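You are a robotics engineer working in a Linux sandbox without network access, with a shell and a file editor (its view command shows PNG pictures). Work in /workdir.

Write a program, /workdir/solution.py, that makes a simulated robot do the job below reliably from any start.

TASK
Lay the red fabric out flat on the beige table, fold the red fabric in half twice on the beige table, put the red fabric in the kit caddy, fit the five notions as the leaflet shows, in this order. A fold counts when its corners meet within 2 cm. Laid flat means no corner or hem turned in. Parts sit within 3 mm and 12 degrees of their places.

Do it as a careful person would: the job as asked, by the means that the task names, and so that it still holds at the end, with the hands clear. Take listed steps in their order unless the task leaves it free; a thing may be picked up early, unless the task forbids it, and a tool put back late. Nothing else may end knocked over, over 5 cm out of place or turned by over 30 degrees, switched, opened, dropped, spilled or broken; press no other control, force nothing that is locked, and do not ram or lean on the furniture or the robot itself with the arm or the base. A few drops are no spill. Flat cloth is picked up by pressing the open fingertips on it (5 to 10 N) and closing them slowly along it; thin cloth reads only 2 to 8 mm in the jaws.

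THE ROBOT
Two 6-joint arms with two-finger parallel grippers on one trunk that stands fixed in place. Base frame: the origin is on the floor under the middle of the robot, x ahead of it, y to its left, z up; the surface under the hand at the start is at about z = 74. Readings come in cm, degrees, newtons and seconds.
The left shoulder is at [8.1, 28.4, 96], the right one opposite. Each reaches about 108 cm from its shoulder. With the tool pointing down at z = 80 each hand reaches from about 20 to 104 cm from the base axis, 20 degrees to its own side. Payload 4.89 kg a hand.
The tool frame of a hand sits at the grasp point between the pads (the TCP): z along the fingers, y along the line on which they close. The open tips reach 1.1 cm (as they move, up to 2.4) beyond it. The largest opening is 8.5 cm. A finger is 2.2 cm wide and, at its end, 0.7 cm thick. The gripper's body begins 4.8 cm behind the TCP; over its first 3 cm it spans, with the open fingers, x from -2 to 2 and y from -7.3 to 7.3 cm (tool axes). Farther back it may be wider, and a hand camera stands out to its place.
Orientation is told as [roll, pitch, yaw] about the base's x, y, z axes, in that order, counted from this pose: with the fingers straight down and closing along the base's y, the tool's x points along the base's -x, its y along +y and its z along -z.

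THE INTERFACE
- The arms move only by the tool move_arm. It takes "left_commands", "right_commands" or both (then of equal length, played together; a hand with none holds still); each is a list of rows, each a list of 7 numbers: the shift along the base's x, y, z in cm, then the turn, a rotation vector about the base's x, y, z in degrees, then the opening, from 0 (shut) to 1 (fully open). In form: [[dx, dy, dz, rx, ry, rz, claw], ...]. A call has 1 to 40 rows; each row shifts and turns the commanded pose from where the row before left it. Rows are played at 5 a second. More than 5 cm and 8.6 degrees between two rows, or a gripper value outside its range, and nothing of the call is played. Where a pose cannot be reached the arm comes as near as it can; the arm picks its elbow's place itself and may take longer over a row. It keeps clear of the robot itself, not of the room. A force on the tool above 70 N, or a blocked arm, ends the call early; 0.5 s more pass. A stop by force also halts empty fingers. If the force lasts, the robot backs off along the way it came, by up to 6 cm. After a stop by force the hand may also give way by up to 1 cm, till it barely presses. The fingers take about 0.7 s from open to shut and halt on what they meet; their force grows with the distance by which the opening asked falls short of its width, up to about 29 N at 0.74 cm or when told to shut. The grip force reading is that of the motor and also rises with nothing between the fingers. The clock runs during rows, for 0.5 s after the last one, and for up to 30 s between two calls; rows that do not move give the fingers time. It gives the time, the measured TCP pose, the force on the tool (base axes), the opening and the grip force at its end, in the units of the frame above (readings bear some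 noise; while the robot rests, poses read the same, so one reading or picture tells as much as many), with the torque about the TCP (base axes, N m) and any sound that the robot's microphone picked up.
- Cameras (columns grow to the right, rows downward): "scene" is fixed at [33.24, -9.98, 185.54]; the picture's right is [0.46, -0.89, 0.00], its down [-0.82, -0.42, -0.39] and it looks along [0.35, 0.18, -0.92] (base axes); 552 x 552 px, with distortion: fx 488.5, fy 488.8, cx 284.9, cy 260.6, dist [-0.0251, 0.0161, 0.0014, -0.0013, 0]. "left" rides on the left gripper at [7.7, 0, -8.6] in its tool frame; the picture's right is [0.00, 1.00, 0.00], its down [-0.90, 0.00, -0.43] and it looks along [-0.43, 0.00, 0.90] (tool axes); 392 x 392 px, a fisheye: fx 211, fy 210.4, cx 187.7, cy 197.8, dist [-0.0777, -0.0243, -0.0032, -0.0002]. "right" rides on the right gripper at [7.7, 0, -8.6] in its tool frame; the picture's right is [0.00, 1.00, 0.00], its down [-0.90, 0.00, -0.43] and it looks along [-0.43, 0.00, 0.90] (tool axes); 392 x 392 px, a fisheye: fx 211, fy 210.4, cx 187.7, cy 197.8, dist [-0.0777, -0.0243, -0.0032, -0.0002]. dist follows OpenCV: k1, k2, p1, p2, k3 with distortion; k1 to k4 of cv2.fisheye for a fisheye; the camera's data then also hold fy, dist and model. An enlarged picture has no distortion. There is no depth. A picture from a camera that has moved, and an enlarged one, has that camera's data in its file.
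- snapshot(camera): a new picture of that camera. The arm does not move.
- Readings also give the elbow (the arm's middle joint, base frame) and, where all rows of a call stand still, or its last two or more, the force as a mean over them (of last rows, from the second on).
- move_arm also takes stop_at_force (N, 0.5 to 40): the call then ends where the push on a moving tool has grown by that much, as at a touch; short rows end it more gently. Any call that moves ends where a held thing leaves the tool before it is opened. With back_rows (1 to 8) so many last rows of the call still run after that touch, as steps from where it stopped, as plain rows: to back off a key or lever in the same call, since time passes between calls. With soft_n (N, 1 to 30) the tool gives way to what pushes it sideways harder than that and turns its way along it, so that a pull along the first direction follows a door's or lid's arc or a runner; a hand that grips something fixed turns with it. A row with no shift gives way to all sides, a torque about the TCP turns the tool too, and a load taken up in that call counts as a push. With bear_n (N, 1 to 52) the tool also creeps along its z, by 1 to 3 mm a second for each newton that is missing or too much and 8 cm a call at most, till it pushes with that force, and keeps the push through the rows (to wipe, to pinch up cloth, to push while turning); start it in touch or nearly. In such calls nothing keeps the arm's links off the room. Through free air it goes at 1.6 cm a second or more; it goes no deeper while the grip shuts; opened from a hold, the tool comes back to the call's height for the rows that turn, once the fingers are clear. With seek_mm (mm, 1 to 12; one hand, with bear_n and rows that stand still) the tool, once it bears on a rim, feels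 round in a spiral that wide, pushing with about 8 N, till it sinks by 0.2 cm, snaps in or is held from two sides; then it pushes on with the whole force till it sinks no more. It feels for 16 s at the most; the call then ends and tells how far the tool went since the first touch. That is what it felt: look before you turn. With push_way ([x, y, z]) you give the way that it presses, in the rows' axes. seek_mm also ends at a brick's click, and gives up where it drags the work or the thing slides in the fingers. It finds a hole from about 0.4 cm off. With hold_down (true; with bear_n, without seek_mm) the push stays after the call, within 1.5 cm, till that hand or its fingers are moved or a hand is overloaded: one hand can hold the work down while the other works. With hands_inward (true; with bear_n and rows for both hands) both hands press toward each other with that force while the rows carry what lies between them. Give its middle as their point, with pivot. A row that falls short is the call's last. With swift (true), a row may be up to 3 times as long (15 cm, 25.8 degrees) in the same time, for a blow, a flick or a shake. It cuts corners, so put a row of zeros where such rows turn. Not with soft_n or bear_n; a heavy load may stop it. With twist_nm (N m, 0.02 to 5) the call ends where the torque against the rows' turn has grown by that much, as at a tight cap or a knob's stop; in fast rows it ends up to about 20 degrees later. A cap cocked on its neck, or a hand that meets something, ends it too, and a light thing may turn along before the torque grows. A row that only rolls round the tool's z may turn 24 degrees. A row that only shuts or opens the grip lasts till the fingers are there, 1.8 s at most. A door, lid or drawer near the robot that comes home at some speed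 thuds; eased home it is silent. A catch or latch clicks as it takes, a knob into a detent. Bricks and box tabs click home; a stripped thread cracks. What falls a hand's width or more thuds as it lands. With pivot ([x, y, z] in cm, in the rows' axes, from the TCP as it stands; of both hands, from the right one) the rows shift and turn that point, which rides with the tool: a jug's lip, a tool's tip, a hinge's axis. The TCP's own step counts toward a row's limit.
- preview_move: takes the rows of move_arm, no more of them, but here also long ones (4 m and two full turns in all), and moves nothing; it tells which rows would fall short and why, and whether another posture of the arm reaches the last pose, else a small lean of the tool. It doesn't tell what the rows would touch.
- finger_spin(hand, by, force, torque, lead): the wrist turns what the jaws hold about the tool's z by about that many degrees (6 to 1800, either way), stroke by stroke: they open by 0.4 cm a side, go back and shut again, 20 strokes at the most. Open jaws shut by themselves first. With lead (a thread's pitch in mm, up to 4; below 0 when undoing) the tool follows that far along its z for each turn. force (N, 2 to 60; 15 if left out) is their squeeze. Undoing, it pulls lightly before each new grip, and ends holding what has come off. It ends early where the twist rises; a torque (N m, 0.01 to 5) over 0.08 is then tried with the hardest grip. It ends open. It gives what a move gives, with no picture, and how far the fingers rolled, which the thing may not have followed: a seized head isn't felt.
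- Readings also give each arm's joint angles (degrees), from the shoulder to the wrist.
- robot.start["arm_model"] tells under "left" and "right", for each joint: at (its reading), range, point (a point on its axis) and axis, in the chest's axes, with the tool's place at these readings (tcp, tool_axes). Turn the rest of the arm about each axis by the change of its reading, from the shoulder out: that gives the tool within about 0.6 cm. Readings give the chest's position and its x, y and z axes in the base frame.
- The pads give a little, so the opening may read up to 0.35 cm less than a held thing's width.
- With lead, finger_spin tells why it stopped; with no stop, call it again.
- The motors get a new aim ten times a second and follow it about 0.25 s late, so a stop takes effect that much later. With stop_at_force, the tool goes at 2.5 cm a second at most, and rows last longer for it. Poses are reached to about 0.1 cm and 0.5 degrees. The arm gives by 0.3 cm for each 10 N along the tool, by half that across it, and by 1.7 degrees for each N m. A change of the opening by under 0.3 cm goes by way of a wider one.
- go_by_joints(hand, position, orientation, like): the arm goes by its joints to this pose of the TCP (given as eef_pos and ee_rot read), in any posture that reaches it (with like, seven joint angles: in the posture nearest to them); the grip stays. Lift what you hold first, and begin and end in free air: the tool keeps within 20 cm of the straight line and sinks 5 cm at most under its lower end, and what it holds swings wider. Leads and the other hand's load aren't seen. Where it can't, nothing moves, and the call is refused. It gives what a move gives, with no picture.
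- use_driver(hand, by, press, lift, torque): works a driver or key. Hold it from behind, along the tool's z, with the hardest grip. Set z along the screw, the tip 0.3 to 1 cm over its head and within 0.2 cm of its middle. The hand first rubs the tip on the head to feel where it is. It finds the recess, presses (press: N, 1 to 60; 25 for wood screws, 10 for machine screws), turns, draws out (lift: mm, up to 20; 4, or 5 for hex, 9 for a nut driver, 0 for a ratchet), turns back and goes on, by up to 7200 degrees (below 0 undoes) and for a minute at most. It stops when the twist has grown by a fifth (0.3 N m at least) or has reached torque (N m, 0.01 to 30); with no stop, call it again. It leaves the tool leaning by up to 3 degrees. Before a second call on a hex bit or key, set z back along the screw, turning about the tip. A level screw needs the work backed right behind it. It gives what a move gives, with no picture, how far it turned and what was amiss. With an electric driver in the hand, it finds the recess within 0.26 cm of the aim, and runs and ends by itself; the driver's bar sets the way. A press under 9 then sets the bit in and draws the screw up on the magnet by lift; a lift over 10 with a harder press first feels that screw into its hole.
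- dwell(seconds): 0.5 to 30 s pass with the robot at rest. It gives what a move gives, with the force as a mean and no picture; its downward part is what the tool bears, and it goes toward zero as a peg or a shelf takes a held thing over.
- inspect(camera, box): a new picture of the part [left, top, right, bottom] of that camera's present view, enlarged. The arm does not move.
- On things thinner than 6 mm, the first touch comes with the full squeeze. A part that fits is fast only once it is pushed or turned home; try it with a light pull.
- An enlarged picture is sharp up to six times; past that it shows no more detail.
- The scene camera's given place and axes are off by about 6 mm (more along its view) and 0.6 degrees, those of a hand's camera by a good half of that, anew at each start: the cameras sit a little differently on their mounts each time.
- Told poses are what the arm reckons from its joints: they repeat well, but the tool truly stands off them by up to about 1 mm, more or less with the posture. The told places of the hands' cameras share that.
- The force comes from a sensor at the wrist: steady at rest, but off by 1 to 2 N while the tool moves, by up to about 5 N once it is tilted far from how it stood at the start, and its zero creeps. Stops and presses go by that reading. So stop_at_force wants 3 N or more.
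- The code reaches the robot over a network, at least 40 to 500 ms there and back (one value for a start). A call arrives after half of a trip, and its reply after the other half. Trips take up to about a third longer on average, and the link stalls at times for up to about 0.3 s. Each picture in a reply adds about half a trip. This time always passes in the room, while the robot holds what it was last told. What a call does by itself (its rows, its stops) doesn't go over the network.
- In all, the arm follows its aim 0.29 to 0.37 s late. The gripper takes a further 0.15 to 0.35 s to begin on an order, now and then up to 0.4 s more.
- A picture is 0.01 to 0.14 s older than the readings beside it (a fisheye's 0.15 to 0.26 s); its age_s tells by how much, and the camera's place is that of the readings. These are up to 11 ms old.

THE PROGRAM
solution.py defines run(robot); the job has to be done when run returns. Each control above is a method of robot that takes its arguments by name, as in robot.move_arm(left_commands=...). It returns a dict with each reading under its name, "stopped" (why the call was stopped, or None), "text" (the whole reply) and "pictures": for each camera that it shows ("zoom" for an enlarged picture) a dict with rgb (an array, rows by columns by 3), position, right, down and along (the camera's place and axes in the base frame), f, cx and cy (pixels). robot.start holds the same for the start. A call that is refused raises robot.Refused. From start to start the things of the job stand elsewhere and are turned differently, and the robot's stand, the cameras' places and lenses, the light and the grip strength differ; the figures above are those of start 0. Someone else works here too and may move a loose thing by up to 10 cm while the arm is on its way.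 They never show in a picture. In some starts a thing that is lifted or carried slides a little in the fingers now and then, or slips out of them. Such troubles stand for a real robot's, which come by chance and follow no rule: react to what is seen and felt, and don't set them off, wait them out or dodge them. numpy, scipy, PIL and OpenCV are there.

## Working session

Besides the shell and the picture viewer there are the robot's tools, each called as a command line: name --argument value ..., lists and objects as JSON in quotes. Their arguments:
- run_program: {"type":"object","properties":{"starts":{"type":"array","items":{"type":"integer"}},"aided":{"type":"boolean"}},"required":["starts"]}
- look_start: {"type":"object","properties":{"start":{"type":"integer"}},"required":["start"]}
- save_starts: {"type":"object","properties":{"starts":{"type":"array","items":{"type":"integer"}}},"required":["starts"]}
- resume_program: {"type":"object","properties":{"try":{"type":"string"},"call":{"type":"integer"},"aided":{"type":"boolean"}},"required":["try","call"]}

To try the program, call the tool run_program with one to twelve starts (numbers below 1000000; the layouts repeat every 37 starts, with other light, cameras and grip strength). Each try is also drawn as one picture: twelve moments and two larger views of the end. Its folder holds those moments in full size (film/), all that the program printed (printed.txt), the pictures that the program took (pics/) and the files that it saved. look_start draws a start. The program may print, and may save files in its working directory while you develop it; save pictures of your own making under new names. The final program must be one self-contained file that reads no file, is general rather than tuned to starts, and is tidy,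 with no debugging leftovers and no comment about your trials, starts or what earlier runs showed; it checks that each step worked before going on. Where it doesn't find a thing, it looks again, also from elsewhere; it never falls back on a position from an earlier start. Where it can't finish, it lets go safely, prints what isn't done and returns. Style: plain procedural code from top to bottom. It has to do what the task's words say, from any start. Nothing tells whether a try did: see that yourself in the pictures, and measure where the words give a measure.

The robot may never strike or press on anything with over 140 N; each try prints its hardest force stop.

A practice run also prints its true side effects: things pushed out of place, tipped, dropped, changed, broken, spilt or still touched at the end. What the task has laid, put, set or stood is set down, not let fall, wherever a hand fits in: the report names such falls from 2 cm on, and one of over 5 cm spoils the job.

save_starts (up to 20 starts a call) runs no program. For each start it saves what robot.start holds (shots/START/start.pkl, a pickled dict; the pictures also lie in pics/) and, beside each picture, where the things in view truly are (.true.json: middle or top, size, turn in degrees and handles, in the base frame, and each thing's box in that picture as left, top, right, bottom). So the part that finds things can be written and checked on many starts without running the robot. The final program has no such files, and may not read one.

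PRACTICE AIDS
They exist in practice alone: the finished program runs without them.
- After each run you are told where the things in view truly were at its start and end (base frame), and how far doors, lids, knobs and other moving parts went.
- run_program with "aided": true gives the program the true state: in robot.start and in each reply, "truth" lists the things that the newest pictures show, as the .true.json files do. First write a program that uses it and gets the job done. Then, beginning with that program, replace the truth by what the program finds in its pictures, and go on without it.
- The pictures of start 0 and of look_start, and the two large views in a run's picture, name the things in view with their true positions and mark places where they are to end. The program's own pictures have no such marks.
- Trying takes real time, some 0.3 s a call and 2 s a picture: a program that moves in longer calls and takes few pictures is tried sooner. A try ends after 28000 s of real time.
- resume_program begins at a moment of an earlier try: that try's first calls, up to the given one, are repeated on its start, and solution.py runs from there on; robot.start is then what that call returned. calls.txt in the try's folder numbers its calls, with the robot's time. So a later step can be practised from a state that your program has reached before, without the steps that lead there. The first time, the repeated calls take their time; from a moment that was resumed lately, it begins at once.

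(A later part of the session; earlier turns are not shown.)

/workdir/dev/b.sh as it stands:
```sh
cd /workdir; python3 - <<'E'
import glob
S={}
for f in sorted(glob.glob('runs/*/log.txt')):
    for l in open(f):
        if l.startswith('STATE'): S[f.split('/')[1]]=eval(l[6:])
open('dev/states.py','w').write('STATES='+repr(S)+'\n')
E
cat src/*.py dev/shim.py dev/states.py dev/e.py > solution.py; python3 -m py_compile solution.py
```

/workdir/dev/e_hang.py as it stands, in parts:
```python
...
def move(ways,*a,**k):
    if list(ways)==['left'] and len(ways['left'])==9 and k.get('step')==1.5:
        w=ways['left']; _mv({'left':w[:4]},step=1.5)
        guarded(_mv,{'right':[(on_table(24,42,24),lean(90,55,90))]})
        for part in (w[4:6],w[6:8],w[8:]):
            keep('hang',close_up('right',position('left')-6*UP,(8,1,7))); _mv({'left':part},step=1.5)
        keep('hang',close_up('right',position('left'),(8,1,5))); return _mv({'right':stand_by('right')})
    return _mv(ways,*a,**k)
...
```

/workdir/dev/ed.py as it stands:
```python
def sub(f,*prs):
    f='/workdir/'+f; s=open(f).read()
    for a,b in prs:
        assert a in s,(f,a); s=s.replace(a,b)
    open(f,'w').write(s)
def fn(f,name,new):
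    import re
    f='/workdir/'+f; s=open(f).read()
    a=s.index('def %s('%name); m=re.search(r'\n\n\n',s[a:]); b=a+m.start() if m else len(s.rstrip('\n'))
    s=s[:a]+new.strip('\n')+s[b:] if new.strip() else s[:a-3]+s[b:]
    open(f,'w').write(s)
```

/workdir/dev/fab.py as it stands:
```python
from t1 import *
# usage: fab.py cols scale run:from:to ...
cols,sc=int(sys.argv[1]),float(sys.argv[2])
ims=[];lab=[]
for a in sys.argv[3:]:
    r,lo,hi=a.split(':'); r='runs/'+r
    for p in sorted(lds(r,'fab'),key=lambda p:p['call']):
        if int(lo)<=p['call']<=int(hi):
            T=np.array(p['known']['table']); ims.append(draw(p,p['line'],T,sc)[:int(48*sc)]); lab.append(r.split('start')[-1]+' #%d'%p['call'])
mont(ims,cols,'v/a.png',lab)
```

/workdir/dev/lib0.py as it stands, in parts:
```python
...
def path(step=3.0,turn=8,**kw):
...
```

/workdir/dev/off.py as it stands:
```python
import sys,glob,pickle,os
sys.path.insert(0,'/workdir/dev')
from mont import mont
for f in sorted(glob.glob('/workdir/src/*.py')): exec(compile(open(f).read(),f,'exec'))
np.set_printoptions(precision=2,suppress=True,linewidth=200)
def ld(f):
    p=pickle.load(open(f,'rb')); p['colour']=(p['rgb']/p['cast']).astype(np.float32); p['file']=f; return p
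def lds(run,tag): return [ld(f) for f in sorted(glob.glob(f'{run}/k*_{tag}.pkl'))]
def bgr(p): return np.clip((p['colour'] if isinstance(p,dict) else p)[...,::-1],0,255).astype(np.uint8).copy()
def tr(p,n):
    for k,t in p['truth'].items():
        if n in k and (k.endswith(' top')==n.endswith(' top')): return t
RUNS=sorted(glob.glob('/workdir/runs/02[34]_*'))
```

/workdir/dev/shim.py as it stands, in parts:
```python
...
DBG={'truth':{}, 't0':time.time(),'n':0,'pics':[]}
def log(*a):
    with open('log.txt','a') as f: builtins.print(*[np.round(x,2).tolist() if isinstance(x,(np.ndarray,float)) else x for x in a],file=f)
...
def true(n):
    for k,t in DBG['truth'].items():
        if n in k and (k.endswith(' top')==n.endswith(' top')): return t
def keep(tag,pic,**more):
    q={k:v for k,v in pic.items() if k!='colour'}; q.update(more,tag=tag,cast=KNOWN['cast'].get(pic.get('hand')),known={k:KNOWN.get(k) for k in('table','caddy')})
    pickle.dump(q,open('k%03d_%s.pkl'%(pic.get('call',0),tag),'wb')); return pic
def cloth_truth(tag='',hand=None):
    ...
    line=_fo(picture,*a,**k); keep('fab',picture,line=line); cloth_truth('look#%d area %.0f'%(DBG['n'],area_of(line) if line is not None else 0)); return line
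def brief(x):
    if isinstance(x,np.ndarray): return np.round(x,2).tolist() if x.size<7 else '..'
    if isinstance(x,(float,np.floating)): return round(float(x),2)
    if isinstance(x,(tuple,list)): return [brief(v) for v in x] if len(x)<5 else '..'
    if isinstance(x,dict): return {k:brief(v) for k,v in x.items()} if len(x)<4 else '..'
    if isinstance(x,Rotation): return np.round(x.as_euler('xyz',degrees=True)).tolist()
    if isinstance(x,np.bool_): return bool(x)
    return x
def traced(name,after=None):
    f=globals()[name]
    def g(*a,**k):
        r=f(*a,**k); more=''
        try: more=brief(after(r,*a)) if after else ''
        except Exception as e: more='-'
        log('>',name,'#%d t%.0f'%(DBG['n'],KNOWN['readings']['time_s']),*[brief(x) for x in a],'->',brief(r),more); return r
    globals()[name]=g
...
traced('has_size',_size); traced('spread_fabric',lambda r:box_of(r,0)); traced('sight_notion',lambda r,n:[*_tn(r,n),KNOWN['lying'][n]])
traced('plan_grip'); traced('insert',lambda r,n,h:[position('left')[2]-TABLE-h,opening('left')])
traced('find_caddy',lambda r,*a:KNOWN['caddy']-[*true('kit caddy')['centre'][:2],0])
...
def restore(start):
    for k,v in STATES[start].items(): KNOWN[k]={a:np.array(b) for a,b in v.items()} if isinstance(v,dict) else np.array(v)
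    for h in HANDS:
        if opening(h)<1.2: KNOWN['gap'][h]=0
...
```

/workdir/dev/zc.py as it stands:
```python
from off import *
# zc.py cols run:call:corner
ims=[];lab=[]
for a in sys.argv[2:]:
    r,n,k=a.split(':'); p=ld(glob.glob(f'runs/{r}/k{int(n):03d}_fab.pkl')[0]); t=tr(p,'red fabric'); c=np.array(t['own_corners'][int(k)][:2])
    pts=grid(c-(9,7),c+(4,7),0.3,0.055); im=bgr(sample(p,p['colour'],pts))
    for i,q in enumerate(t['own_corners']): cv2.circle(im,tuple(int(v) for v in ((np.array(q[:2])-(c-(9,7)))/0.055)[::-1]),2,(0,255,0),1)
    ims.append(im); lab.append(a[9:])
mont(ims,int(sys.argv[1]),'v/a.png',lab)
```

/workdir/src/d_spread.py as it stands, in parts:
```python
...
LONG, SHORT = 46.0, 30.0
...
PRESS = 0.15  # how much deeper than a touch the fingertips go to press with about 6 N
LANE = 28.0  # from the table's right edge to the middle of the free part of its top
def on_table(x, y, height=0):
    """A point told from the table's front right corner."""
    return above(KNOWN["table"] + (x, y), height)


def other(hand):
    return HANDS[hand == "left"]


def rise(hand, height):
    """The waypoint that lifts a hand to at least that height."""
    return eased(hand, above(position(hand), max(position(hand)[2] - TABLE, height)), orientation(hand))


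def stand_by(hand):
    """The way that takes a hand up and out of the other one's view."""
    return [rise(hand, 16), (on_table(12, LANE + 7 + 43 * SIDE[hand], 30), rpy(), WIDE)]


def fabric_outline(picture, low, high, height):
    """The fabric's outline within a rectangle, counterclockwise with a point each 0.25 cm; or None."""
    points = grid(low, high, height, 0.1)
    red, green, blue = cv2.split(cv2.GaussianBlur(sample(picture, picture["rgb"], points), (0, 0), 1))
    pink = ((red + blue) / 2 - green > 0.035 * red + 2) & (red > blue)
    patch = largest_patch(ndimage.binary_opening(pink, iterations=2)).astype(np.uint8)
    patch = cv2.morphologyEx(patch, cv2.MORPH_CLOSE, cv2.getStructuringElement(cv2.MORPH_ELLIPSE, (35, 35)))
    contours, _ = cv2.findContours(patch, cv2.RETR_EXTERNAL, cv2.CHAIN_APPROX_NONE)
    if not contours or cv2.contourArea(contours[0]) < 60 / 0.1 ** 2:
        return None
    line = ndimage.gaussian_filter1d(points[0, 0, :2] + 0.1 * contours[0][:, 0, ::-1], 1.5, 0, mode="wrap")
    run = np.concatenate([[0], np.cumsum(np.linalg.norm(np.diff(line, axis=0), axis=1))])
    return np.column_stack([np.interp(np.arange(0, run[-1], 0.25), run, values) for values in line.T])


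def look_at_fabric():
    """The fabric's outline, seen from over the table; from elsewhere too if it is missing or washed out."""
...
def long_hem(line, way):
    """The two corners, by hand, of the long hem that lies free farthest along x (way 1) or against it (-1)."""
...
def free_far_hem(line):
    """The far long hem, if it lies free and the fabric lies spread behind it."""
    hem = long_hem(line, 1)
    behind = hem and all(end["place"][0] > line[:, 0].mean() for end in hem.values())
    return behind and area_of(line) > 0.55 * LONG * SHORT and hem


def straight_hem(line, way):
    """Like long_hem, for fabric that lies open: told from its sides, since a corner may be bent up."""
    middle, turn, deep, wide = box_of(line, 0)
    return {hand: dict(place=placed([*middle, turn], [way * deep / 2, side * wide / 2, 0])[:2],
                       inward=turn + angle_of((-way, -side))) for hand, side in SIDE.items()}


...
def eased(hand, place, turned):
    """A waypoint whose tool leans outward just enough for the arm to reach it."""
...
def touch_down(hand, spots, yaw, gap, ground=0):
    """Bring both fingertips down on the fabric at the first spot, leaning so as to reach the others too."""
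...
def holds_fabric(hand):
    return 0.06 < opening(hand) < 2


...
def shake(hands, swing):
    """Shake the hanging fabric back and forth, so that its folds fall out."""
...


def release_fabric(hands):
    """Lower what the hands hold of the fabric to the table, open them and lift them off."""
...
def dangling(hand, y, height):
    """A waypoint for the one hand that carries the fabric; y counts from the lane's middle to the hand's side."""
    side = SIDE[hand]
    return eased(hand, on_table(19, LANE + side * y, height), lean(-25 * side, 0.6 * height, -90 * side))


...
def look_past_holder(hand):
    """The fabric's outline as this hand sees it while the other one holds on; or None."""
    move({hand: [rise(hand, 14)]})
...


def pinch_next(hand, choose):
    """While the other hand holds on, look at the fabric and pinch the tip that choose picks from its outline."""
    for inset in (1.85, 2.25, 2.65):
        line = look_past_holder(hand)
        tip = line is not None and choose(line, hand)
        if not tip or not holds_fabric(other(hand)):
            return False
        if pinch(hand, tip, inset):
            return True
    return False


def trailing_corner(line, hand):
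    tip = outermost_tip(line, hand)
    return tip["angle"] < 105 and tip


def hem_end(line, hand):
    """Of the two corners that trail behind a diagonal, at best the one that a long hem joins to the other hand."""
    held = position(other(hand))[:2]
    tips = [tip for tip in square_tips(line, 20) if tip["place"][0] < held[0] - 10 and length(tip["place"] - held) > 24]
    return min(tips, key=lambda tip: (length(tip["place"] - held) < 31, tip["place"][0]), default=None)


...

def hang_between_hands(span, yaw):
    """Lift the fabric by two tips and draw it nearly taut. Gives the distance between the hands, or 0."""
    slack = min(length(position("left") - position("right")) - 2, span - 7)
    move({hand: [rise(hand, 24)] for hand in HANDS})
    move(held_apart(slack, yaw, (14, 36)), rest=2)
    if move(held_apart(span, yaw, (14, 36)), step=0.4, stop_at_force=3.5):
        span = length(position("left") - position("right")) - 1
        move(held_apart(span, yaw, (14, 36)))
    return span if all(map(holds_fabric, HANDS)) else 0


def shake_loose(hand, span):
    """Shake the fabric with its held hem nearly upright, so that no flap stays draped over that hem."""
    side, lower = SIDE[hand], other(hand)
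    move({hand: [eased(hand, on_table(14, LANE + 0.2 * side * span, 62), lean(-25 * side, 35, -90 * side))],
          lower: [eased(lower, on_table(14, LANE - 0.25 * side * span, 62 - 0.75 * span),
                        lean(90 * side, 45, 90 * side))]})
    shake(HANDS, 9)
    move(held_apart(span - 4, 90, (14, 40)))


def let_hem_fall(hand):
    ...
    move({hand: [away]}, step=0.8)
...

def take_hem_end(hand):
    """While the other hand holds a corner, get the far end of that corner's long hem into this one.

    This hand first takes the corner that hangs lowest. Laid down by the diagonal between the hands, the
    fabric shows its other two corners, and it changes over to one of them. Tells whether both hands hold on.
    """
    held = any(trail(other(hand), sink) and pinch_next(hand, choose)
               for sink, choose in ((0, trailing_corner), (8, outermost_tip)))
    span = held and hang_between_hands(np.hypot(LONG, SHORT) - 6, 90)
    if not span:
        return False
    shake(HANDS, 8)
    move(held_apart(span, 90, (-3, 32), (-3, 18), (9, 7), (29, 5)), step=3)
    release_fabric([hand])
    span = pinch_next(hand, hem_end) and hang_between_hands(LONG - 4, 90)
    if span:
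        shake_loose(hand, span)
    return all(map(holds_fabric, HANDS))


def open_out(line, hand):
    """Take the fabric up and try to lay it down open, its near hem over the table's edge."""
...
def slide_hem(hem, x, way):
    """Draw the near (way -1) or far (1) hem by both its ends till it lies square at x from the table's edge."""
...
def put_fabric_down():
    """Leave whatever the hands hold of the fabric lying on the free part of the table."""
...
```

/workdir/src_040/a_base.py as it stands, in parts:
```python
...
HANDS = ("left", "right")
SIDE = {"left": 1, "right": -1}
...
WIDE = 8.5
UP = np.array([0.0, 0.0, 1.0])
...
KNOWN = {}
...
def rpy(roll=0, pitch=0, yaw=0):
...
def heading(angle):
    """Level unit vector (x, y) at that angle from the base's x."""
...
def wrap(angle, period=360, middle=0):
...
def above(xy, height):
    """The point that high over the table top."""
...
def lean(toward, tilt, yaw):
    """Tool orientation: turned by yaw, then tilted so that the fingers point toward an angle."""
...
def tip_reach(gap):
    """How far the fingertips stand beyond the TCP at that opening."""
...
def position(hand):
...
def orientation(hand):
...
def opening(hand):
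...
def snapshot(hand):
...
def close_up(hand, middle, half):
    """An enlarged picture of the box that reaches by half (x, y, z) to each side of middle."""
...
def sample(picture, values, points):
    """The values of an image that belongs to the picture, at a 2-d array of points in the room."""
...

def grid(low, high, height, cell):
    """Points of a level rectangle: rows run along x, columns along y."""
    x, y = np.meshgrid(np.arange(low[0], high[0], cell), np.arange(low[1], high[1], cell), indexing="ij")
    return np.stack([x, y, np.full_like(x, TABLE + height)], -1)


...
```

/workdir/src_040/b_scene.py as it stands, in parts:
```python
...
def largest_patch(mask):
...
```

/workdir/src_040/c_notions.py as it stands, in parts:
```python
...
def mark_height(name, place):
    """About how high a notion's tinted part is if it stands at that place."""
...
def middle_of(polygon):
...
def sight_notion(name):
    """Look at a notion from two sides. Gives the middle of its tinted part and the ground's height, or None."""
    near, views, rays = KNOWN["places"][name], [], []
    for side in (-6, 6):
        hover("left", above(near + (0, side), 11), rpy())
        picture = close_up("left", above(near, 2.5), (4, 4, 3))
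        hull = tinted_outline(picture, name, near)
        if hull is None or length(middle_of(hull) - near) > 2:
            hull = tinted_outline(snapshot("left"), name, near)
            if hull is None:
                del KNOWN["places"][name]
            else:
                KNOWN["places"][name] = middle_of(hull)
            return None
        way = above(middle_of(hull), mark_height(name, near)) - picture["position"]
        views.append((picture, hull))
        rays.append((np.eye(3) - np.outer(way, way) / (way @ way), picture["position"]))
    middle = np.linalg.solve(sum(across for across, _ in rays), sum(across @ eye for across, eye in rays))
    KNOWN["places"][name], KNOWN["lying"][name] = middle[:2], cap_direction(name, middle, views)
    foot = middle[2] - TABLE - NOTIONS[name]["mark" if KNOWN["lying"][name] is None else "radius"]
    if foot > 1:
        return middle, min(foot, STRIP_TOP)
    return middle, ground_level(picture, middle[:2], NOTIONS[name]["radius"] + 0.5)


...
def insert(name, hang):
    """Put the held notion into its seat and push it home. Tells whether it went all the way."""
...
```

```bash
cd /workdir && for r in 56 45; do echo == $r; awk '/^> spread_fabric/{f=1} f{print}' runs/045_start$r/log.txt | grep '^TRUE\|^> scoop\|^> has_size\|^> spread' | cut -c1-135 | head -13; done; grep STATE runs/045_start56/log.txt | cut -c1-50; python3 dev/zc.py 6 045_start45:167:3 045_start56:280:3 $(for n in $(ls runs/045_start56/k*_fab.pkl | sed 's/.*k\([0-9]*\)_fab.pkl/\1/' | awk '$1>280' | head -4); do echo 045_start56:$n:3; done) $(for n in $(ls runs/045_start52/k*_fab.pkl | sed 's/.*k\([0-9]*\)_fab.pkl/\1/' | awk '$1>529' | sed -n '1p;4,8p'); do echo 045_start52:$n:1; done)
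```

```text
== 56
> spread_fabric #233 t453 -> .. [[61.29, -21.72], 0.14, 29.26, 45.22]
TRUE look#244 area 1265 [[70.2, -46.2, 74.1], [70.4, -0.4, 74.1], [41.4, -0.4, 72.3], [41.4, -45.6, 72.1]] 30:28.9 21:29.1 32:45.2 01:4
> has_size #246 t479 .. 46.0 15.0 -> False [[45.97, 28.6], [89.68, 45.16, 27.64], 1265.25]
> has_size #246 t479 .. 46.0 15.0 -> False [[45.97, 28.6], [89.68, 45.16, 27.64], 1265.25]
> has_size #246 t479 .. 46.0 15.0 -> False [[45.97, 28.6], [89.68, 45.16, 27.64], 1265.25]
> has_size #246 t479 .. 23.0 15.0 -> False [[45.97, 28.6], [89.68, 45.16, 27.64], 1265.25]
TRUE look#250 area 1267 [[70.2, -46.2, 74.1], [70.4, -0.4, 74.1], [41.4, -0.4, 72.3], [41.4, -45.6, 72.1]] 30:28.9 21:29.1 32:45.2 01:4
TRUE look#261 area 1348 [[75.9, -44.6, 74.1], [75.6, 1.2, 74.1], [45.9, 1.0, 74.3], [46.4, -44.5, 74.5]] 30:29.5 21:29.7 32:45.5 01:45.
TRUE look#280 area 1348 [[76.0, -44.6, 74.1], [75.6, 1.1, 74.1], [45.9, 1.0, 74.3], [46.4, -44.5, 74.5]] 30:29.6 21:29.7 32:45.5 01:45.
> spread_fabric #280 t560 -> .. [[61.14, -21.73], 0.43, 29.29, 45.37]
TRUE look#291 area 1310 [[71.5, -44.7, 74.1], [71.3, 1.0, 74.1], [41.8, 0.9, 73.4], [42.0, -44.6, 73.5]] 30:29.5 21:29.5 32:45.5 01:45.
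> scoop #308 t600 {'left': ['..', '..'], 'right': ['..', '..']} -> True 
TRUE look#315 area 682 [[70.5, -45.1, 74.1], [71.4, 0.6, 74.1], [70.8, 0.9, 74.2], [68.4, -41.3, 74.4]] 30:4.4 21:0.7 32:42.3 01:45.7 3
== 45
> spread_fabric #167 t351 -> .. [[61.25, -16.95], 0.51, 29.66, 45.85]
TRUE look#178 area 1382 [[71.1, -40.3, 74.1], [71.5, 5.7, 74.2], [41.7, 5.6, 73.8], [43.5, -39.6, 75.6]] 30:27.6 21:29.8 32:45.3 01:46.
> scoop #196 t405 {'left': ['..', '..'], 'right': ['..', '..']} -> False 
TRUE look#200 area 1379 [[71.1, -40.2, 74.1], [71.1, 5.8, 74.2], [41.4, 5.4, 74.1], [44.0, -39.4, 75.9]] 30:27.2 21:29.7 32:44.9 01:46.
TRUE look#204 area 1340 [[71.1, -40.2, 74.1], [71.1, 5.8, 74.2], [41.4, 5.4, 74.1], [44.0, -39.4, 75.9]] 30:27.2 21:29.7 32:44.9 01:46.
> has_size #204 t422 .. 46.0 15.0 -> False [[46.28, 30.05], [90.22, 45.19, 29.29], 1340.23]
> has_size #204 t422 .. 46.0 15.0 -> False [[46.28, 30.05], [90.22, 45.19, 29.29], 1340.23]
> has_size #204 t422 .. 46.0 15.0 -> False [[46.28, 30.05], [90.22, 45.19, 29.29], 1340.23]
> has_size #204 t422 .. 23.0 15.0 -> False [[46.28, 30.05], [90.22, 45.19, 29.29], 1340.23]
TRUE look#208 area 1381 [[71.1, -40.2, 74.1], [71.1, 5.8, 74.2], [41.4, 5.4, 74.1], [44.0, -39.4, 75.9]] 30:27.2 21:29.7 32:44.9 01:46.
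TRUE look#212 area 1340 [[71.1, -40.2, 74.1], [71.1, 5.8, 74.2], [41.4, 5.4, 74.1], [44.0, -39.4, 75.9]] 30:27.2 21:29.7 32:44.9 01:46.
TRUE look#222 area 1384 [[75.9, -39.9, 74.1], [75.7, 5.9, 74.2], [46.0, 5.8, 74.5], [48.9, -39.5, 76.0]] 30:27.1 21:29.7 32:45.4 01:45.
TRUE look#226 area 1343 [[75.9, -39.9, 74.1], [75.7, 5.9, 74.2], [46.0, 5.8, 74.5], [48.9, -39.5, 76.0]] 30:27.1 21:29.7 32:45.4 01:45.
STATE {'table': [43.702, -49.856], 'caddy': [60.80
```

View /workdir/v/a.png

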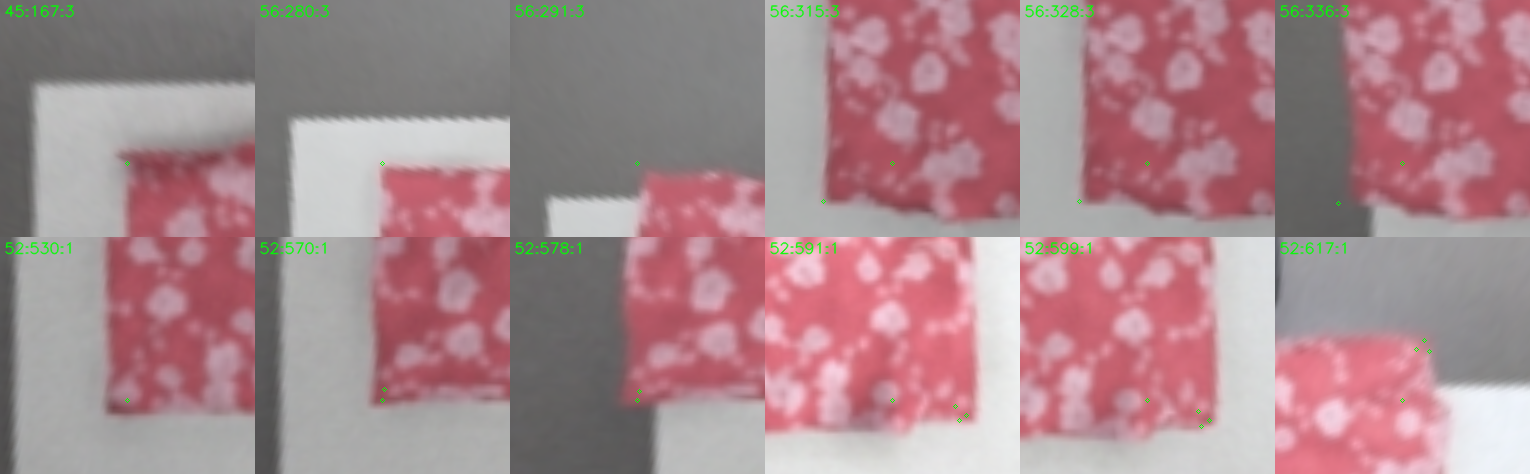

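```bash
cd /workdir && awk '/^> spread_fabric #233/{f=1} f{print} /look#244/{exit}' runs/045_start56/log.txt | cut -c1-190 | grep '^  #'; cat > dev/e.py <<'E'
SK={}
def pinch(hand, tip, edge=1, ground=0):
    gaps = np.linspace(3, 0, 8)
    along = tip["inward"] + edge * tip.get("angle",90) / 2
    spot = tip["place"] + 2.6 * heading(along) + 1.3 * heading(along - 90 * edge)
    yaw = wrap(along - 90*edge, 180, -70 * SIDE[hand]); SK[hand]=-45*edge
    if not touch_down(hand, [spot], yaw, gaps[0], ground):
        return False
    pressed, turned = position(hand) - (PRESS + tip_reach(gaps[0])) * UP, orientation(hand)
    move({hand: [(pressed + tip_reach(gap) * UP, rpy(yaw=2 * (gaps[0] - gap)) * turned, gap) for gap in gaps]}, rest=4)
    move({hand: [position(hand) + 0.3 * UP, (), (), position(hand) + 3 * UP]}, step=1.5)
    log('RD',hand,edge,opening(hand))
    return holds_fabric(hand)
def held_apart(span, yaw, *way):
    return {hand: [eased(hand, on_table(x, LANE + side * span / 2, height), rpy(yaw=SK[hand]-yaw * side)) for x, height in way]
            for hand, side in SIDE.items()}
def experiment(robot):
    restore('040_start38')
    line=look_at_fabric()
    for v in (1,1,-1,-1,1,-1):
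        hem=long_hem(line,-1) or straight_hem(line,-1); log('RD variant',v)
        if all([pinch(h,hem[h],-v*SIDE[h]) for h in ('right','left')]):
            span = hang_between_hands(LONG - 3, 45)
            shake(HANDS, 8)
            move(held_apart(span, 45, (36, 35), (34, 31), (24, 27), (12, 20), (3, 9), (-0.5, 4), (-1.5, 2.7)), step=2)
            let_hem_fall('left'); let_hem_fall('right')
        else: release_fabric(HANDS)
        line=look_at_fabric()
        slide_hem(free_far_hem(line) or straight_hem(line,1), SHORT + 2, 1)
        line=look_at_fabric()
E
bash dev/b.sh
```

```text
  #234 t=456 r9 [55.71, -57.89, 104.01] [0.1, 0.1, 0.2] F[-0.1, 0.0, 0.4] o8.52
  #235 t=460 l13 [50.17, -1.12, 77.81] [0.0, 0.1, -45.3] F[0.1, 0.3, 0.3] o0.00
  #236 t=462 l9 [50.18, -1.13, 76.53] [0.0, 0.1, -45.3] F[0.0, 0.4, 1.6] o0.00 stopped in row 8 (left hand): the force on the tool changed by as much as was asked; the commanded pose now lie
  #237 t=465 r11 [50.35, -42.34, 77.81] [0.0, -0.1, 44.9] F[-0.3, -0.4, 0.6] o0.00
  #238 t=467 r9 [50.42, -42.35, 76.5] [0.0, -0.1, 44.8] F[0.0, -0.3, 1.5] o0.00 stopped in row 8 (right hand): the force on the tool changed by as much as was asked; the commanded pose now l
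  #239 t=469 l8 [45.55, -0.85, 76.51] [0.0, 0.0, -45.3] F[1.2, -1.5, 3.1] o0.00 r8 [45.75, -42.78, 76.48] [-0.1, -0.3, 44.9] F[1.5, 1.2, 5.6] o0.00
  #240 t=470 l2 [45.56, -0.82, 80.41] [0.0, 0.1, -45.3] F[-0.2, -0.1, -0.1] o0.00 r2 [45.66, -42.85, 80.28] [-0.1, -0.1, 44.8] F[0.1, -0.6, -0.7] o0.00
  #241 t=474 l11 [55.71, 28.13, 103.98] [-0.4, -0.2, 0.0] F[0.0, -0.3, -0.1] o8.52 r11 [45.68, -42.84, 90.08] [0.0, -0.1, 44.8] F[0.1, -0.5, -0.1] o0.00
  #243 t=476 r9 [65.7, -23.83, 103.96] [-0.2, 0.1, 0.0] F[-0.3, -0.8, -0.3] o8.48
```

resume_program --try "040_start38" --call 158 --aided true

```text
start 38: the program ran to its end; ended at 696 s after 198 calls; force stops 0; side effects: none; picture: runs/048_start38/film.png
truly, at the start (base frame, cm): red fabric middle [60.2, -6.3, 76.2], its own corners [[67.5, -11.2, 74.6], [58.5, 4.8, 74.6], [62.2, -9.7, 78.7], [61.6, -21.8, 74.1]], 20% lying open; beige table top [81.5, 32.0, 74.0], turned 90.0 degrees; kit caddy top [70.3, 35.0, 75.1], turned -90.0 degrees; fabric glue pen middle [53.1, 55.3, 77.6], turned -159.0 degrees; round tape measure middle [45.8, 40.8, 75.4], turned -90.0 degrees; brass thimble middle [47.3, 64.6, 75.1], turned 3.0 degrees; pincushion middle [43.0, 26.6, 76.3], turned -43.0 degrees; chalk liner middle [48.3, 33.8, 77.3], turned 168.0 degrees; kit caddy middle [66.2, 35.0, 76.0], turned -90.0 degrees; black class mat middle [61.0, 35.0, 74.1], turned -90.0 degrees; leaflet middle [97.0, 12.2, 87.3], turned -81.0 degrees
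truly, at the end (base frame, cm): red fabric middle [56.6, -11.8, 74.1], its own corners [[70.7, -34.9, 74.1], [70.4, 9.1, 74.1], [45.7, 10.1, 74.1], [41.2, -33.7, 75.0]], 100% lying open; beige table top [81.5, 32.0, 74.0], turned 90.0 degrees; kit caddy top [70.3, 35.0, 75.1], turned -90.0 degrees; fabric glue pen middle [53.1, 55.3, 77.6], turned -159.0 degrees; round tape measure middle [45.8, 40.8, 75.4], turned -90.0 degrees; brass thimble middle [47.3, 64.6, 75.1], turned 3.0 degrees; pincushion middle [43.0, 26.6, 76.3], turned -43.0 degrees; chalk liner middle [48.3, 33.8, 77.3], turned 168.0 degrees; black class mat middle [61.0, 35.0, 74.1], turned -90.0 degrees; kit caddy middle [66.2, 35.0, 76.0], turned -90.0 degrees
```

```bash
cd /workdir && grep '^RD\|Error\|^> hang\|^TRUE' runs/048_start38/log.txt | cut -c1-190; python3 dev/fab.py 4 5 048_start38:8:400
```

```text
TRUE look#6 area 1359 [[70.8, -34.9, 74.1], [70.4, 9.4, 74.1], [42.2, 11.5, 74.1], [41.1, -33.9, 74.1]] 30:29.7 21:28.3 32:45.4 01:44.3 31:52.3 02:54.5 1.0 74.5
RD variant 1
RD right 1 0.24
RD left -1 0.24
> hang_between_hands #18 t297 43.0 45 -> 38.63 
TRUE look#31 area 1209 [[64.1, -35.2, 74.1], [62.1, 9.0, 74.1], [36.9, 9.4, 70.0], [38.1, -33.6, 71.0]] 30:26.2 21:25.5 32:43.0 01:44.2 31:49.0 02:52.4 0.91 74.9
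TRUE look#42 area 1355 [[70.6, -34.4, 74.1], [68.8, 9.7, 74.1], [40.8, 10.7, 74.1], [41.2, -34.3, 74.1]] 30:29.4 21:28.0 32:45.0 01:44.1 31:51.9 02:54.1 1.0 74.9
RD variant 1
RD right 1 0.24
RD left -1 0.24
> hang_between_hands #54 t375 43.0 45 -> 38.38 
TRUE look#67 area 1257 [[65.1, -34.7, 74.1], [62.6, 9.4, 74.1], [35.6, 9.4, 72.6], [35.8, -33.6, 73.4]] 30:29.3 21:27.0 32:43.0 01:44.2 31:50.7 02:53.1 0.95 75.4
TRUE look#78 area 1361 [[70.7, -34.9, 74.1], [70.4, 9.3, 74.1], [42.6, 11.2, 74.6], [41.2, -33.7, 74.1]] 30:29.5 21:27.9 32:44.9 01:44.2 31:52.0 02:54.0 1.0 74.9
RD variant -1
RD right -1 0.0
RD left 1 0.2
TRUE look#92 area 1344 [[69.1, -34.7, 74.1], [68.5, 9.5, 74.1], [41.6, 11.0, 74.1], [39.6, -33.3, 74.3]] 30:29.5 21:26.9 32:44.3 01:44.2 31:51.6 02:53.3 1.0 75.4
TRUE look#103 area 1365 [[70.8, -34.8, 74.1], [70.5, 9.3, 74.1], [42.5, 11.3, 74.2], [41.3, -33.9, 74.3]] 30:29.5 21:28.1 32:45.2 01:44.1 31:52.1 02:54.1 1.0 74.6
RD variant -1
RD right -1 0.12
RD left 1 0.2
> hang_between_hands #114 t509 43.0 45 -> 43.0 
TRUE look#126 area 1143 [[62.5, -35.1, 74.1], [60.8, 9.0, 74.1], [37.6, 9.6, 68.7], [37.5, -34.7, 69.2]] 30:25.5 21:23.8 32:44.3 01:44.1 31:49.8 02:51.5 0.87 74.6
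TRUE look#137 area 1357 [[70.7, -34.0, 74.1], [68.5, 9.8, 74.1], [40.6, 10.5, 74.1], [41.2, -34.7, 74.6]] 30:29.5 21:27.9 32:45.2 01:43.9 31:52.2 02:53.7 1.0 74.6
RD variant 1
RD right 1 0.2
RD left -1 0.2
> hang_between_hands #149 t588 43.0 45 -> 40.76 
TRUE look#162 area 1219 [[64.2, -35.2, 74.1], [62.1, 8.9, 74.1], [37.5, 8.5, 69.8], [35.4, -33.9, 72.3]] 30:28.9 21:25.0 32:42.5 01:44.1 31:50.5 02:51.4 0.91 75.1
TRUE look#173 area 1346 [[70.7, -34.5, 74.1], [68.6, 9.4, 74.1], [40.6, 9.6, 74.1], [41.1, -34.9, 74.1]] 30:29.6 21:28.0 32:44.5 01:44.0 31:52.1 02:53.4 0.99 74.7
RD variant -1
RD right -1 0.0
RD left 1 0.2
TRUE look#187 area 1307 [[69.5, -34.6, 74.1], [67.7, 9.1, 74.1], [45.5, 10.0, 74.1], [40.0, -34.1, 75.0]] 30:29.5 21:22.2 32:44.5 01:43.7 31:51.3 02:50.6 0.96 76.9
TRUE look#198 area 1353 [[70.7, -34.9, 74.1], [70.4, 9.1, 74.1], [45.7, 10.1, 74.1], [41.2, -33.7, 75.0]] 30:29.5 21:24.7 32:44.0 01:44.0 31:51.8 02:51.5 1.0 75.6
```

View /workdir/v/a.png

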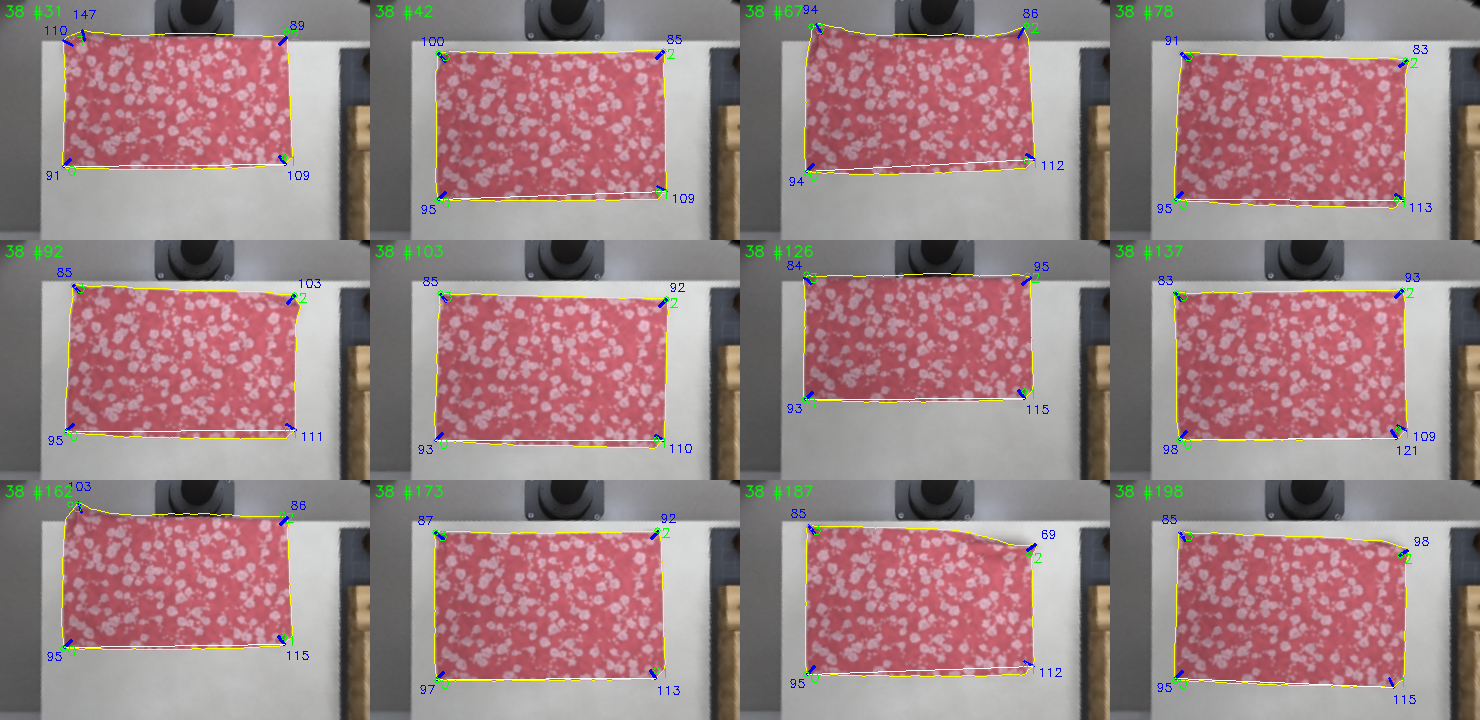

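```bash
cd /workdir && cp -r src src_045 && cat > /tmp/p.py <<'E'
import sys; sys.path.insert(0,'/workdir/dev')
from ed import *
sub('src/a_base.py',('''def grid(low, high, height, cell):''','''def crossing(sightings):
    """The point nearest to the lines of sight given as pairs of a picture and a point that it shows."""
    matrix, total = 0, 0
    for picture, point in sightings:
        way = point - picture["position"]
        across = np.eye(3) - np.outer(way, way) / (way @ way)
        matrix, total = matrix + across, total + across @ point
    return np.linalg.solve(matrix, total)


def grid(low, high, height, cell):'''))
sub('src/c_notions.py',
('''    near, views, rays = KNOWN''','''    near, views, sightings = KNOWN'''),
('''        way = above(middle_of(hull), mark_height(name, near)) - picture["position"]
''',''),
('''        rays.append((np.eye(3) - np.outer(way, way) / (way @ way), picture["position"]))
    middle = np.linalg.solve(sum(across for across, _ in rays), sum(across @ eye for across, eye in rays))
''','''        sightings.append((picture, above(middle_of(hull), mark_height(name, near))))
    middle = crossing(sightings)
'''))
sub('src/d_spread.py',
('''def fabric_outline(picture, low, high, height):''','''def fabric_patch(picture, points):
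    """Which of a 2-d array of points show the fabric."""
    red, green, blue = cv2.split(cv2.GaussianBlur(sample(picture, picture["rgb"], points), (0, 0), 1))
    pink = ((red + blue) / 2 - green > 0.035 * red + 2) & (red > blue)
    return largest_patch(ndimage.binary_opening(pink, iterations=2))


def fabric_outline(picture, low, high, height):'''),
('''    red, green, blue = cv2.split(cv2.GaussianBlur(sample(picture, picture["rgb"], points), (0, 0), 1))
    pink = ((red + blue) / 2 - green > 0.035 * red + 2) & (red > blue)
    patch = largest_patch(ndimage.binary_opening(pink, iterations=2)).astype(np.uint8)
''','''    patch = fabric_patch(picture, points).astype(np.uint8)
'''),
('on_table(19, LANE + side * y, height), lean(','on_table(15, LANE + side * y, height), lean('),
('''def hang_between_hands(span, yaw):''','''def hang_between_hands(span, yaws):'''),
('held_apart(slack, yaw,','held_apart(slack, yaws,'),('held_apart(span, yaw, (14','held_apart(span, yaws, (14'),
('held_apart(span - 4, 90,','held_apart(span - 4, (-90, 90),'),
('''    span = hang_between_hands(LONG - 3, 45)''','''    yaws = (-45, 45)
    span = hang_between_hands(LONG - 3, yaws)'''),
('held_apart(span, 45, (36','held_apart(span, yaws, (36'))
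fn('src/d_spread.py','held_apart','''
def held_apart(span, yaws, *way):
    """Waypoints of the two hands as they carry the fabric between them through pairs of x and height."""
    return {hand: [eased(hand, on_table(x, LANE + SIDE[hand] * span / 2, height), rpy(yaw=yaw)) for x, height in way]
            for hand, yaw in zip(HANDS, yaws)}
''')
fn('src/d_spread.py','trailing_corner','')
fn('src/d_spread.py','trail','''
def from_side(place, toward, distance):
    """The waypoint at which the open hand, nearly level and with its camera on top, points at a place."""
    turned = lean(toward, 82, toward + 180)
    return place + distance * turned.apply(UP), turned, WIDE


def lowest_tip(picture, axis, toward):
    """The lowest 3 cm of the fabric that hangs around an upright axis: their middle as seen, and their area."""
    heights, aside = np.meshgrid(np.arange(2, 48, 0.1), np.arange(-20, 20, 0.1), indexing="ij")
    points = above(axis, 0) + heights[..., None] * UP + aside[..., None] * [*heading(toward + 90), 0]
    patch = fabric_patch(picture, points)
    if patch.sum() < 30 / 0.1 ** 2:
        raise RuntimeError("the hanging fabric wasn't seen")
    tip = largest_patch(patch & (heights < heights[patch].min() + 3))
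    return points[tip].mean(0), tip.sum() * 0.1 ** 2


def catch_lowest_corner(hand):
    """Let the fabric hang from the other hand and take its lowest corner, from the side that shows it edge-on."""
    holder = other(hand)
    move({hand: stand_by(hand)})
    move({holder: [rise(holder, 15), dangling(holder, 5, 35), dangling(holder, 5, 67)]})
    shake([holder], 9)
    axis, views = position(holder), []
    for toward in SIDE[hand] * np.array([-35, -115]):
        move({hand: [from_side(above(axis, 8), toward, 18)]}, rest=3)
        picture = snapshot(hand)
        views.append((picture, *lowest_tip(picture, axis, toward), toward))
    tip = crossing(view[:2] for view in views)
    toward = min(views, key=lambda view: view[2])[3]
    move({hand: [from_side(tip, toward, 16), from_side(tip, toward, 6)]})
    move({hand: [from_side(tip, toward, 0.3), *((None, None, gap) for gap in np.linspace(WIDE, 0, 9))]}, step=1.2, rest=4)
    return holds_fabric(hand)
''')
fn('src/d_spread.py','pinch_next','')
sub('src/d_spread.py',
('''def hem_end(line, hand):''','''def hem_end(line, hand):'''),
('''def held_apart(''','''def pinch_hem_end(hand):
    for inset in (1.85, 2.25, 2.65):
        line = look_past_holder(hand)
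        tip = line is not None and hem_end(line, hand)
        if not tip or not holds_fabric(other(hand)):
            return False
        if pinch(hand, tip, inset):
            return True
    return False


def held_apart('''))
fn('src/d_spread.py','take_hem_end','''
def take_hem_end(hand):
    """While the other hand holds a corner, get the far end of that corner's long hem into this one.

    This hand first takes the corner that hangs lowest. Laid down by the diagonal between the hands, the
    fabric shows its other two corners, and it changes over to one of them. Tells whether both hands hold on.
    """
    yaws = (90 * SIDE[hand],) * 2
    span = catch_lowest_corner(hand) and hang_between_hands(np.hypot(LONG, SHORT) - 6, yaws)
    if not span:
        return False
    shake(HANDS, 8)
    move(held_apart(span, yaws, (-3, 32), (-3, 18), (9, 7), (29, 5)), step=3)
    release_fabric([hand])
    span = pinch_hem_end(hand) and hang_between_hands(LONG - 4, (-90, 90))
    if span:
        shake_loose(hand, span)
    return all(map(holds_fabric, HANDS))
''')
sub('dev/shim.py',('''def brief(x):''','''_lt=lowest_tip
def lowest_tip(p,a,t):
    keep('low',p,axis=a,toward=t); r=_lt(p,a,t); DBG.setdefault('lt',[]).append((p,*r)); cloth_truth('hang#%d'%DBG['n']); return r
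def _cl(r,h):
    v=DBG['lt'][-2:]; C=np.array(true('red fabric')['own_corners']); x=crossing(q[:2] for q in v); k=np.linalg.norm(C-x,axis=1).argmin()
    return ['c%d'%k,x-C[k],[v[0][2],v[1][2]],opening(h)]
def brief(x):'''),
("traced('plan_grip');","traced('catch_lowest_corner',_cl); traced('plan_grip');"))
E
python3 /tmp/p.py; cat > dev/e_air.py <<'E'
class Cap(Exception): pass
CAP=330
_oo=take_hem_end
def take_hem_end(h):
    if KNOWN['readings']['time_s']>CAP: raise Cap()
    return _oo(h)
_sh=shake
def shake(hands,s):
    _sh(hands,s)
    if len(hands)==1: h=hands[0]; keep('tip',close_up(h,position(h)-2*orientation(h).apply(UP),(4,4,4)))
def experiment(robot):
    KNOWN['table']=np.array(true('kit caddy')['centre'][:2])-(27.6,74.85)
    line=look_at_fabric()
    try: open_out(line,'right')
    except Cap: return
    put_fabric_down(); line=look_at_fabric()
    if free_far_hem(line): slide_hem(free_far_hem(line),SHORT+2,1); line=look_at_fabric()
E
sed 's/^CAP=330/CAP=100/' dev/e_air.py > dev/e.py; bash dev/b.sh
```

```text
(no output)
```

run_program --starts '[39,43,38,44]' --aided true

```text
start 39: the program ran to its end; ended at 34 s after 14 calls; force stops 0; side effects: kit fabric is still touched; picture: runs/049_start39/film.png
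truly, at the start (base frame, cm): red fabric middle [75.7, -6.9, 76.1], its own corners [[82.0, -12.6, 74.3], [79.8, 4.2, 74.6], [79.8, -9.4, 78.6], [69.5, -20.8, 74.1]], 20% lying open; beige table top [96.5, 27.0, 74.0], turned 90.0 degrees; kit caddy top [85.3, 30.0, 75.1], turned -90.0 degrees; fabric glue pen middle [63.1, 55.6, 77.6], turned 55.0 degrees; round tape measure middle [81.3, 8.4, 75.1], turned 39.0 degrees; brass thimble middle [69.3, 54.0, 75.1], turned 105.0 degrees; pincushion middle [60.6, 19.7, 76.3], turned -168.0 degrees; chalk liner middle [65.2, 6.7, 77.0], turned -60.0 degrees; black class mat middle [76.0, 30.0, 74.1], turned -90.0 degrees; kit caddy middle [81.2, 30.0, 76.0], turned -90.0 degrees
truly, at the end (base frame, cm): red fabric middle [70.0, -19.4, 117.3], its own corners [[73.6, -22.3, 112.2], [64.1, -21.6, 93.3], [74.2, -12.4, 104.9], [71.1, -20.8, 133.9]], 12% lying open; beige table top [96.5, 27.0, 74.0], turned 90.0 degrees; kit caddy top [85.3, 30.0, 75.1], turned -90.0 degrees; fabric glue pen middle [63.1, 55.6, 77.6], turned 55.0 degrees; round tape measure middle [81.3, 8.4, 75.1], turned 39.0 degrees; brass thimble middle [69.3, 54.0, 75.1], turned 105.0 degrees; pincushion middle [60.6, 19.7, 76.3], turned -168.0 degrees; chalk liner middle [65.2, 6.7, 77.0], turned -60.0 degrees
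EXC

start 43: the program ran to its end; ended at 36 s after 14 calls; force stops 0; side effects: kit fabric is still touched; picture: runs/049_start43/film.png
truly, at the start (base frame, cm): red fabric middle [68.0, -15.0, 75.9], its own corners [[73.8, -20.8, 75.3], [74.1, -4.6, 74.1], [66.1, -21.0, 78.4], [62.0, -28.2, 74.1]], 19% lying open; beige table top [86.5, 22.0, 74.0], turned 90.0 degrees; kit caddy top [75.3, 25.0, 75.1], turned -90.0 degrees; fabric glue pen middle [45.4, 23.9, 77.9], turned 149.0 degrees; round tape measure middle [59.9, 3.3, 75.1], turned 33.0 degrees; brass thimble middle [54.1, 32.2, 75.4], turned 134.0 degrees; pincushion middle [49.2, 17.5, 76.3], turned 29.0 degrees; chalk liner middle [47.7, 33.4, 77.3], turned -117.0 degrees; kit caddy middle [71.2, 25.0, 76.0], turned -90.0 degrees; black class mat middle [66.0, 25.0, 74.1], turned -90.0 degrees
truly, at the end (base frame, cm): red fabric middle [60.0, -24.1, 119.0], its own corners [[57.8, -23.5, 112.6], [58.8, -18.0, 95.5], [64.7, -29.5, 105.9], [60.4, -26.7, 134.8]], 13% lying open; beige table top [86.5, 22.0, 74.0], turned 90.0 degrees; kit caddy top [75.3, 25.0, 75.1], turned -90.0 degrees; fabric glue pen middle [45.4, 23.9, 77.9], turned 149.0 degrees; round tape measure middle [59.9, 3.3, 75.1], turned 33.0 degrees; brass thimble middle [54.1, 32.2, 75.4], turned 134.0 degrees; pincushion middle [49.2, 17.5, 76.3], turned 29.0 degrees; chalk liner middle [47.7, 33.4, 77.3], turned -117.0 degrees
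EXC

start 38: the program ran to its end; ended at 31 s after 14 calls; force stops 0; side effects: kit fabric is still touched; picture: runs/049_start38/film.png
truly, at the start (base frame, cm): red fabric middle [60.2, -6.3, 76.2], its own corners [[67.5, -11.2, 74.6], [58.5, 4.8, 74.6], [62.2, -9.7, 78.7], [61.6, -21.8, 74.1]], 20% lying open; beige table top [81.5, 32.0, 74.0], turned 90.0 degrees; kit caddy top [70.3, 35.0, 75.1], turned -90.0 degrees; fabric glue pen middle [53.1, 55.3, 77.6], turned -159.0 degrees; round tape measure middle [45.8, 40.8, 75.4], turned -90.0 degrees; brass thimble middle [47.3, 64.6, 75.1], turned 3.0 degrees; pincushion middle [43.0, 26.6, 76.3], turned -43.0 degrees; chalk liner middle [48.3, 33.8, 77.3], turned 168.0 degrees; kit caddy middle [66.2, 35.0, 76.0], turned -90.0 degrees; black class mat middle [61.0, 35.0, 74.1], turned -90.0 degrees; leaflet middle [97.0, 12.2, 87.3], turned -81.0 degrees
truly, at the end (base frame, cm): red fabric middle [54.0, -14.3, 117.9], its own corners [[53.4, -13.5, 112.9], [48.6, -12.0, 93.7], [56.5, -12.0, 103.5], [54.6, -18.0, 139.5]], 13% lying open; beige table top [81.5, 32.0, 74.0], turned 90.0 degrees; kit caddy top [70.3, 35.0, 75.1], turned -90.0 degrees; fabric glue pen middle [53.1, 55.3, 77.6], turned -159.0 degrees; round tape measure middle [45.8, 40.8, 75.4], turned -90.0 degrees; brass thimble middle [47.3, 64.6, 75.1], turned 3.0 degrees; pincushion middle [43.0, 26.6, 76.3], turned -43.0 degrees; chalk liner middle [48.3, 33.8, 77.3], turned 168.0 degrees; black class mat middle [61.0, 35.0, 74.1], turned -90.0 degrees; kit caddy middle [66.2, 35.0, 76.0], turned -90.0 degrees
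EXC

start 44: the program ran to its end; ended at 35 s after 14 calls; force stops 0; side effects: kit fabric is still touched; picture: runs/049_start44/film.png
truly, at the start (base frame, cm): red fabric middle [68.1, -12.9, 76.4], its own corners [[74.7, -16.6, 76.0], [67.2, -3.0, 74.8], [70.3, -15.9, 79.8], [68.1, -28.7, 74.1]], 18% lying open; beige table top [96.5, 27.0, 74.0], turned 90.0 degrees; kit caddy top [85.3, 30.0, 75.1], turned -90.0 degrees; fabric glue pen middle [61.8, 48.6, 75.0], turned 0.0 degrees; round tape measure middle [68.9, 8.6, 75.1], turned 121.0 degrees; brass thimble middle [62.5, 34.4, 75.4], turned -14.0 degrees; pincushion middle [59.9, 18.4, 76.3], turned 143.0 degrees; chalk liner middle [56.8, 30.7, 77.3], turned -24.0 degrees; black class mat middle [76.0, 30.0, 74.1], turned -90.0 degrees; kit caddy middle [81.2, 30.0, 76.0], turned -90.0 degrees
truly, at the end (base frame, cm): red fabric middle [69.3, -19.0, 118.6], its own corners [[69.1, -21.7, 114.4], [60.6, -12.2, 99.2], [74.5, -30.8, 104.8], [69.5, -23.1, 139.5]], 14% lying open; beige table top [96.5, 27.0, 74.0], turned 90.0 degrees; kit caddy top [85.3, 30.0, 75.1], turned -90.0 degrees; fabric glue pen middle [61.8, 48.6, 75.0], turned 0.0 degrees; round tape measure middle [68.9, 8.6, 75.1], turned 121.0 degrees; brass thimble middle [62.5, 34.4, 75.4], turned -14.0 degrees; pincushion middle [59.9, 18.4, 76.3], turned 143.0 degrees; chalk liner middle [56.8, 30.7, 77.3], turned -24.0 degrees
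EXC
```

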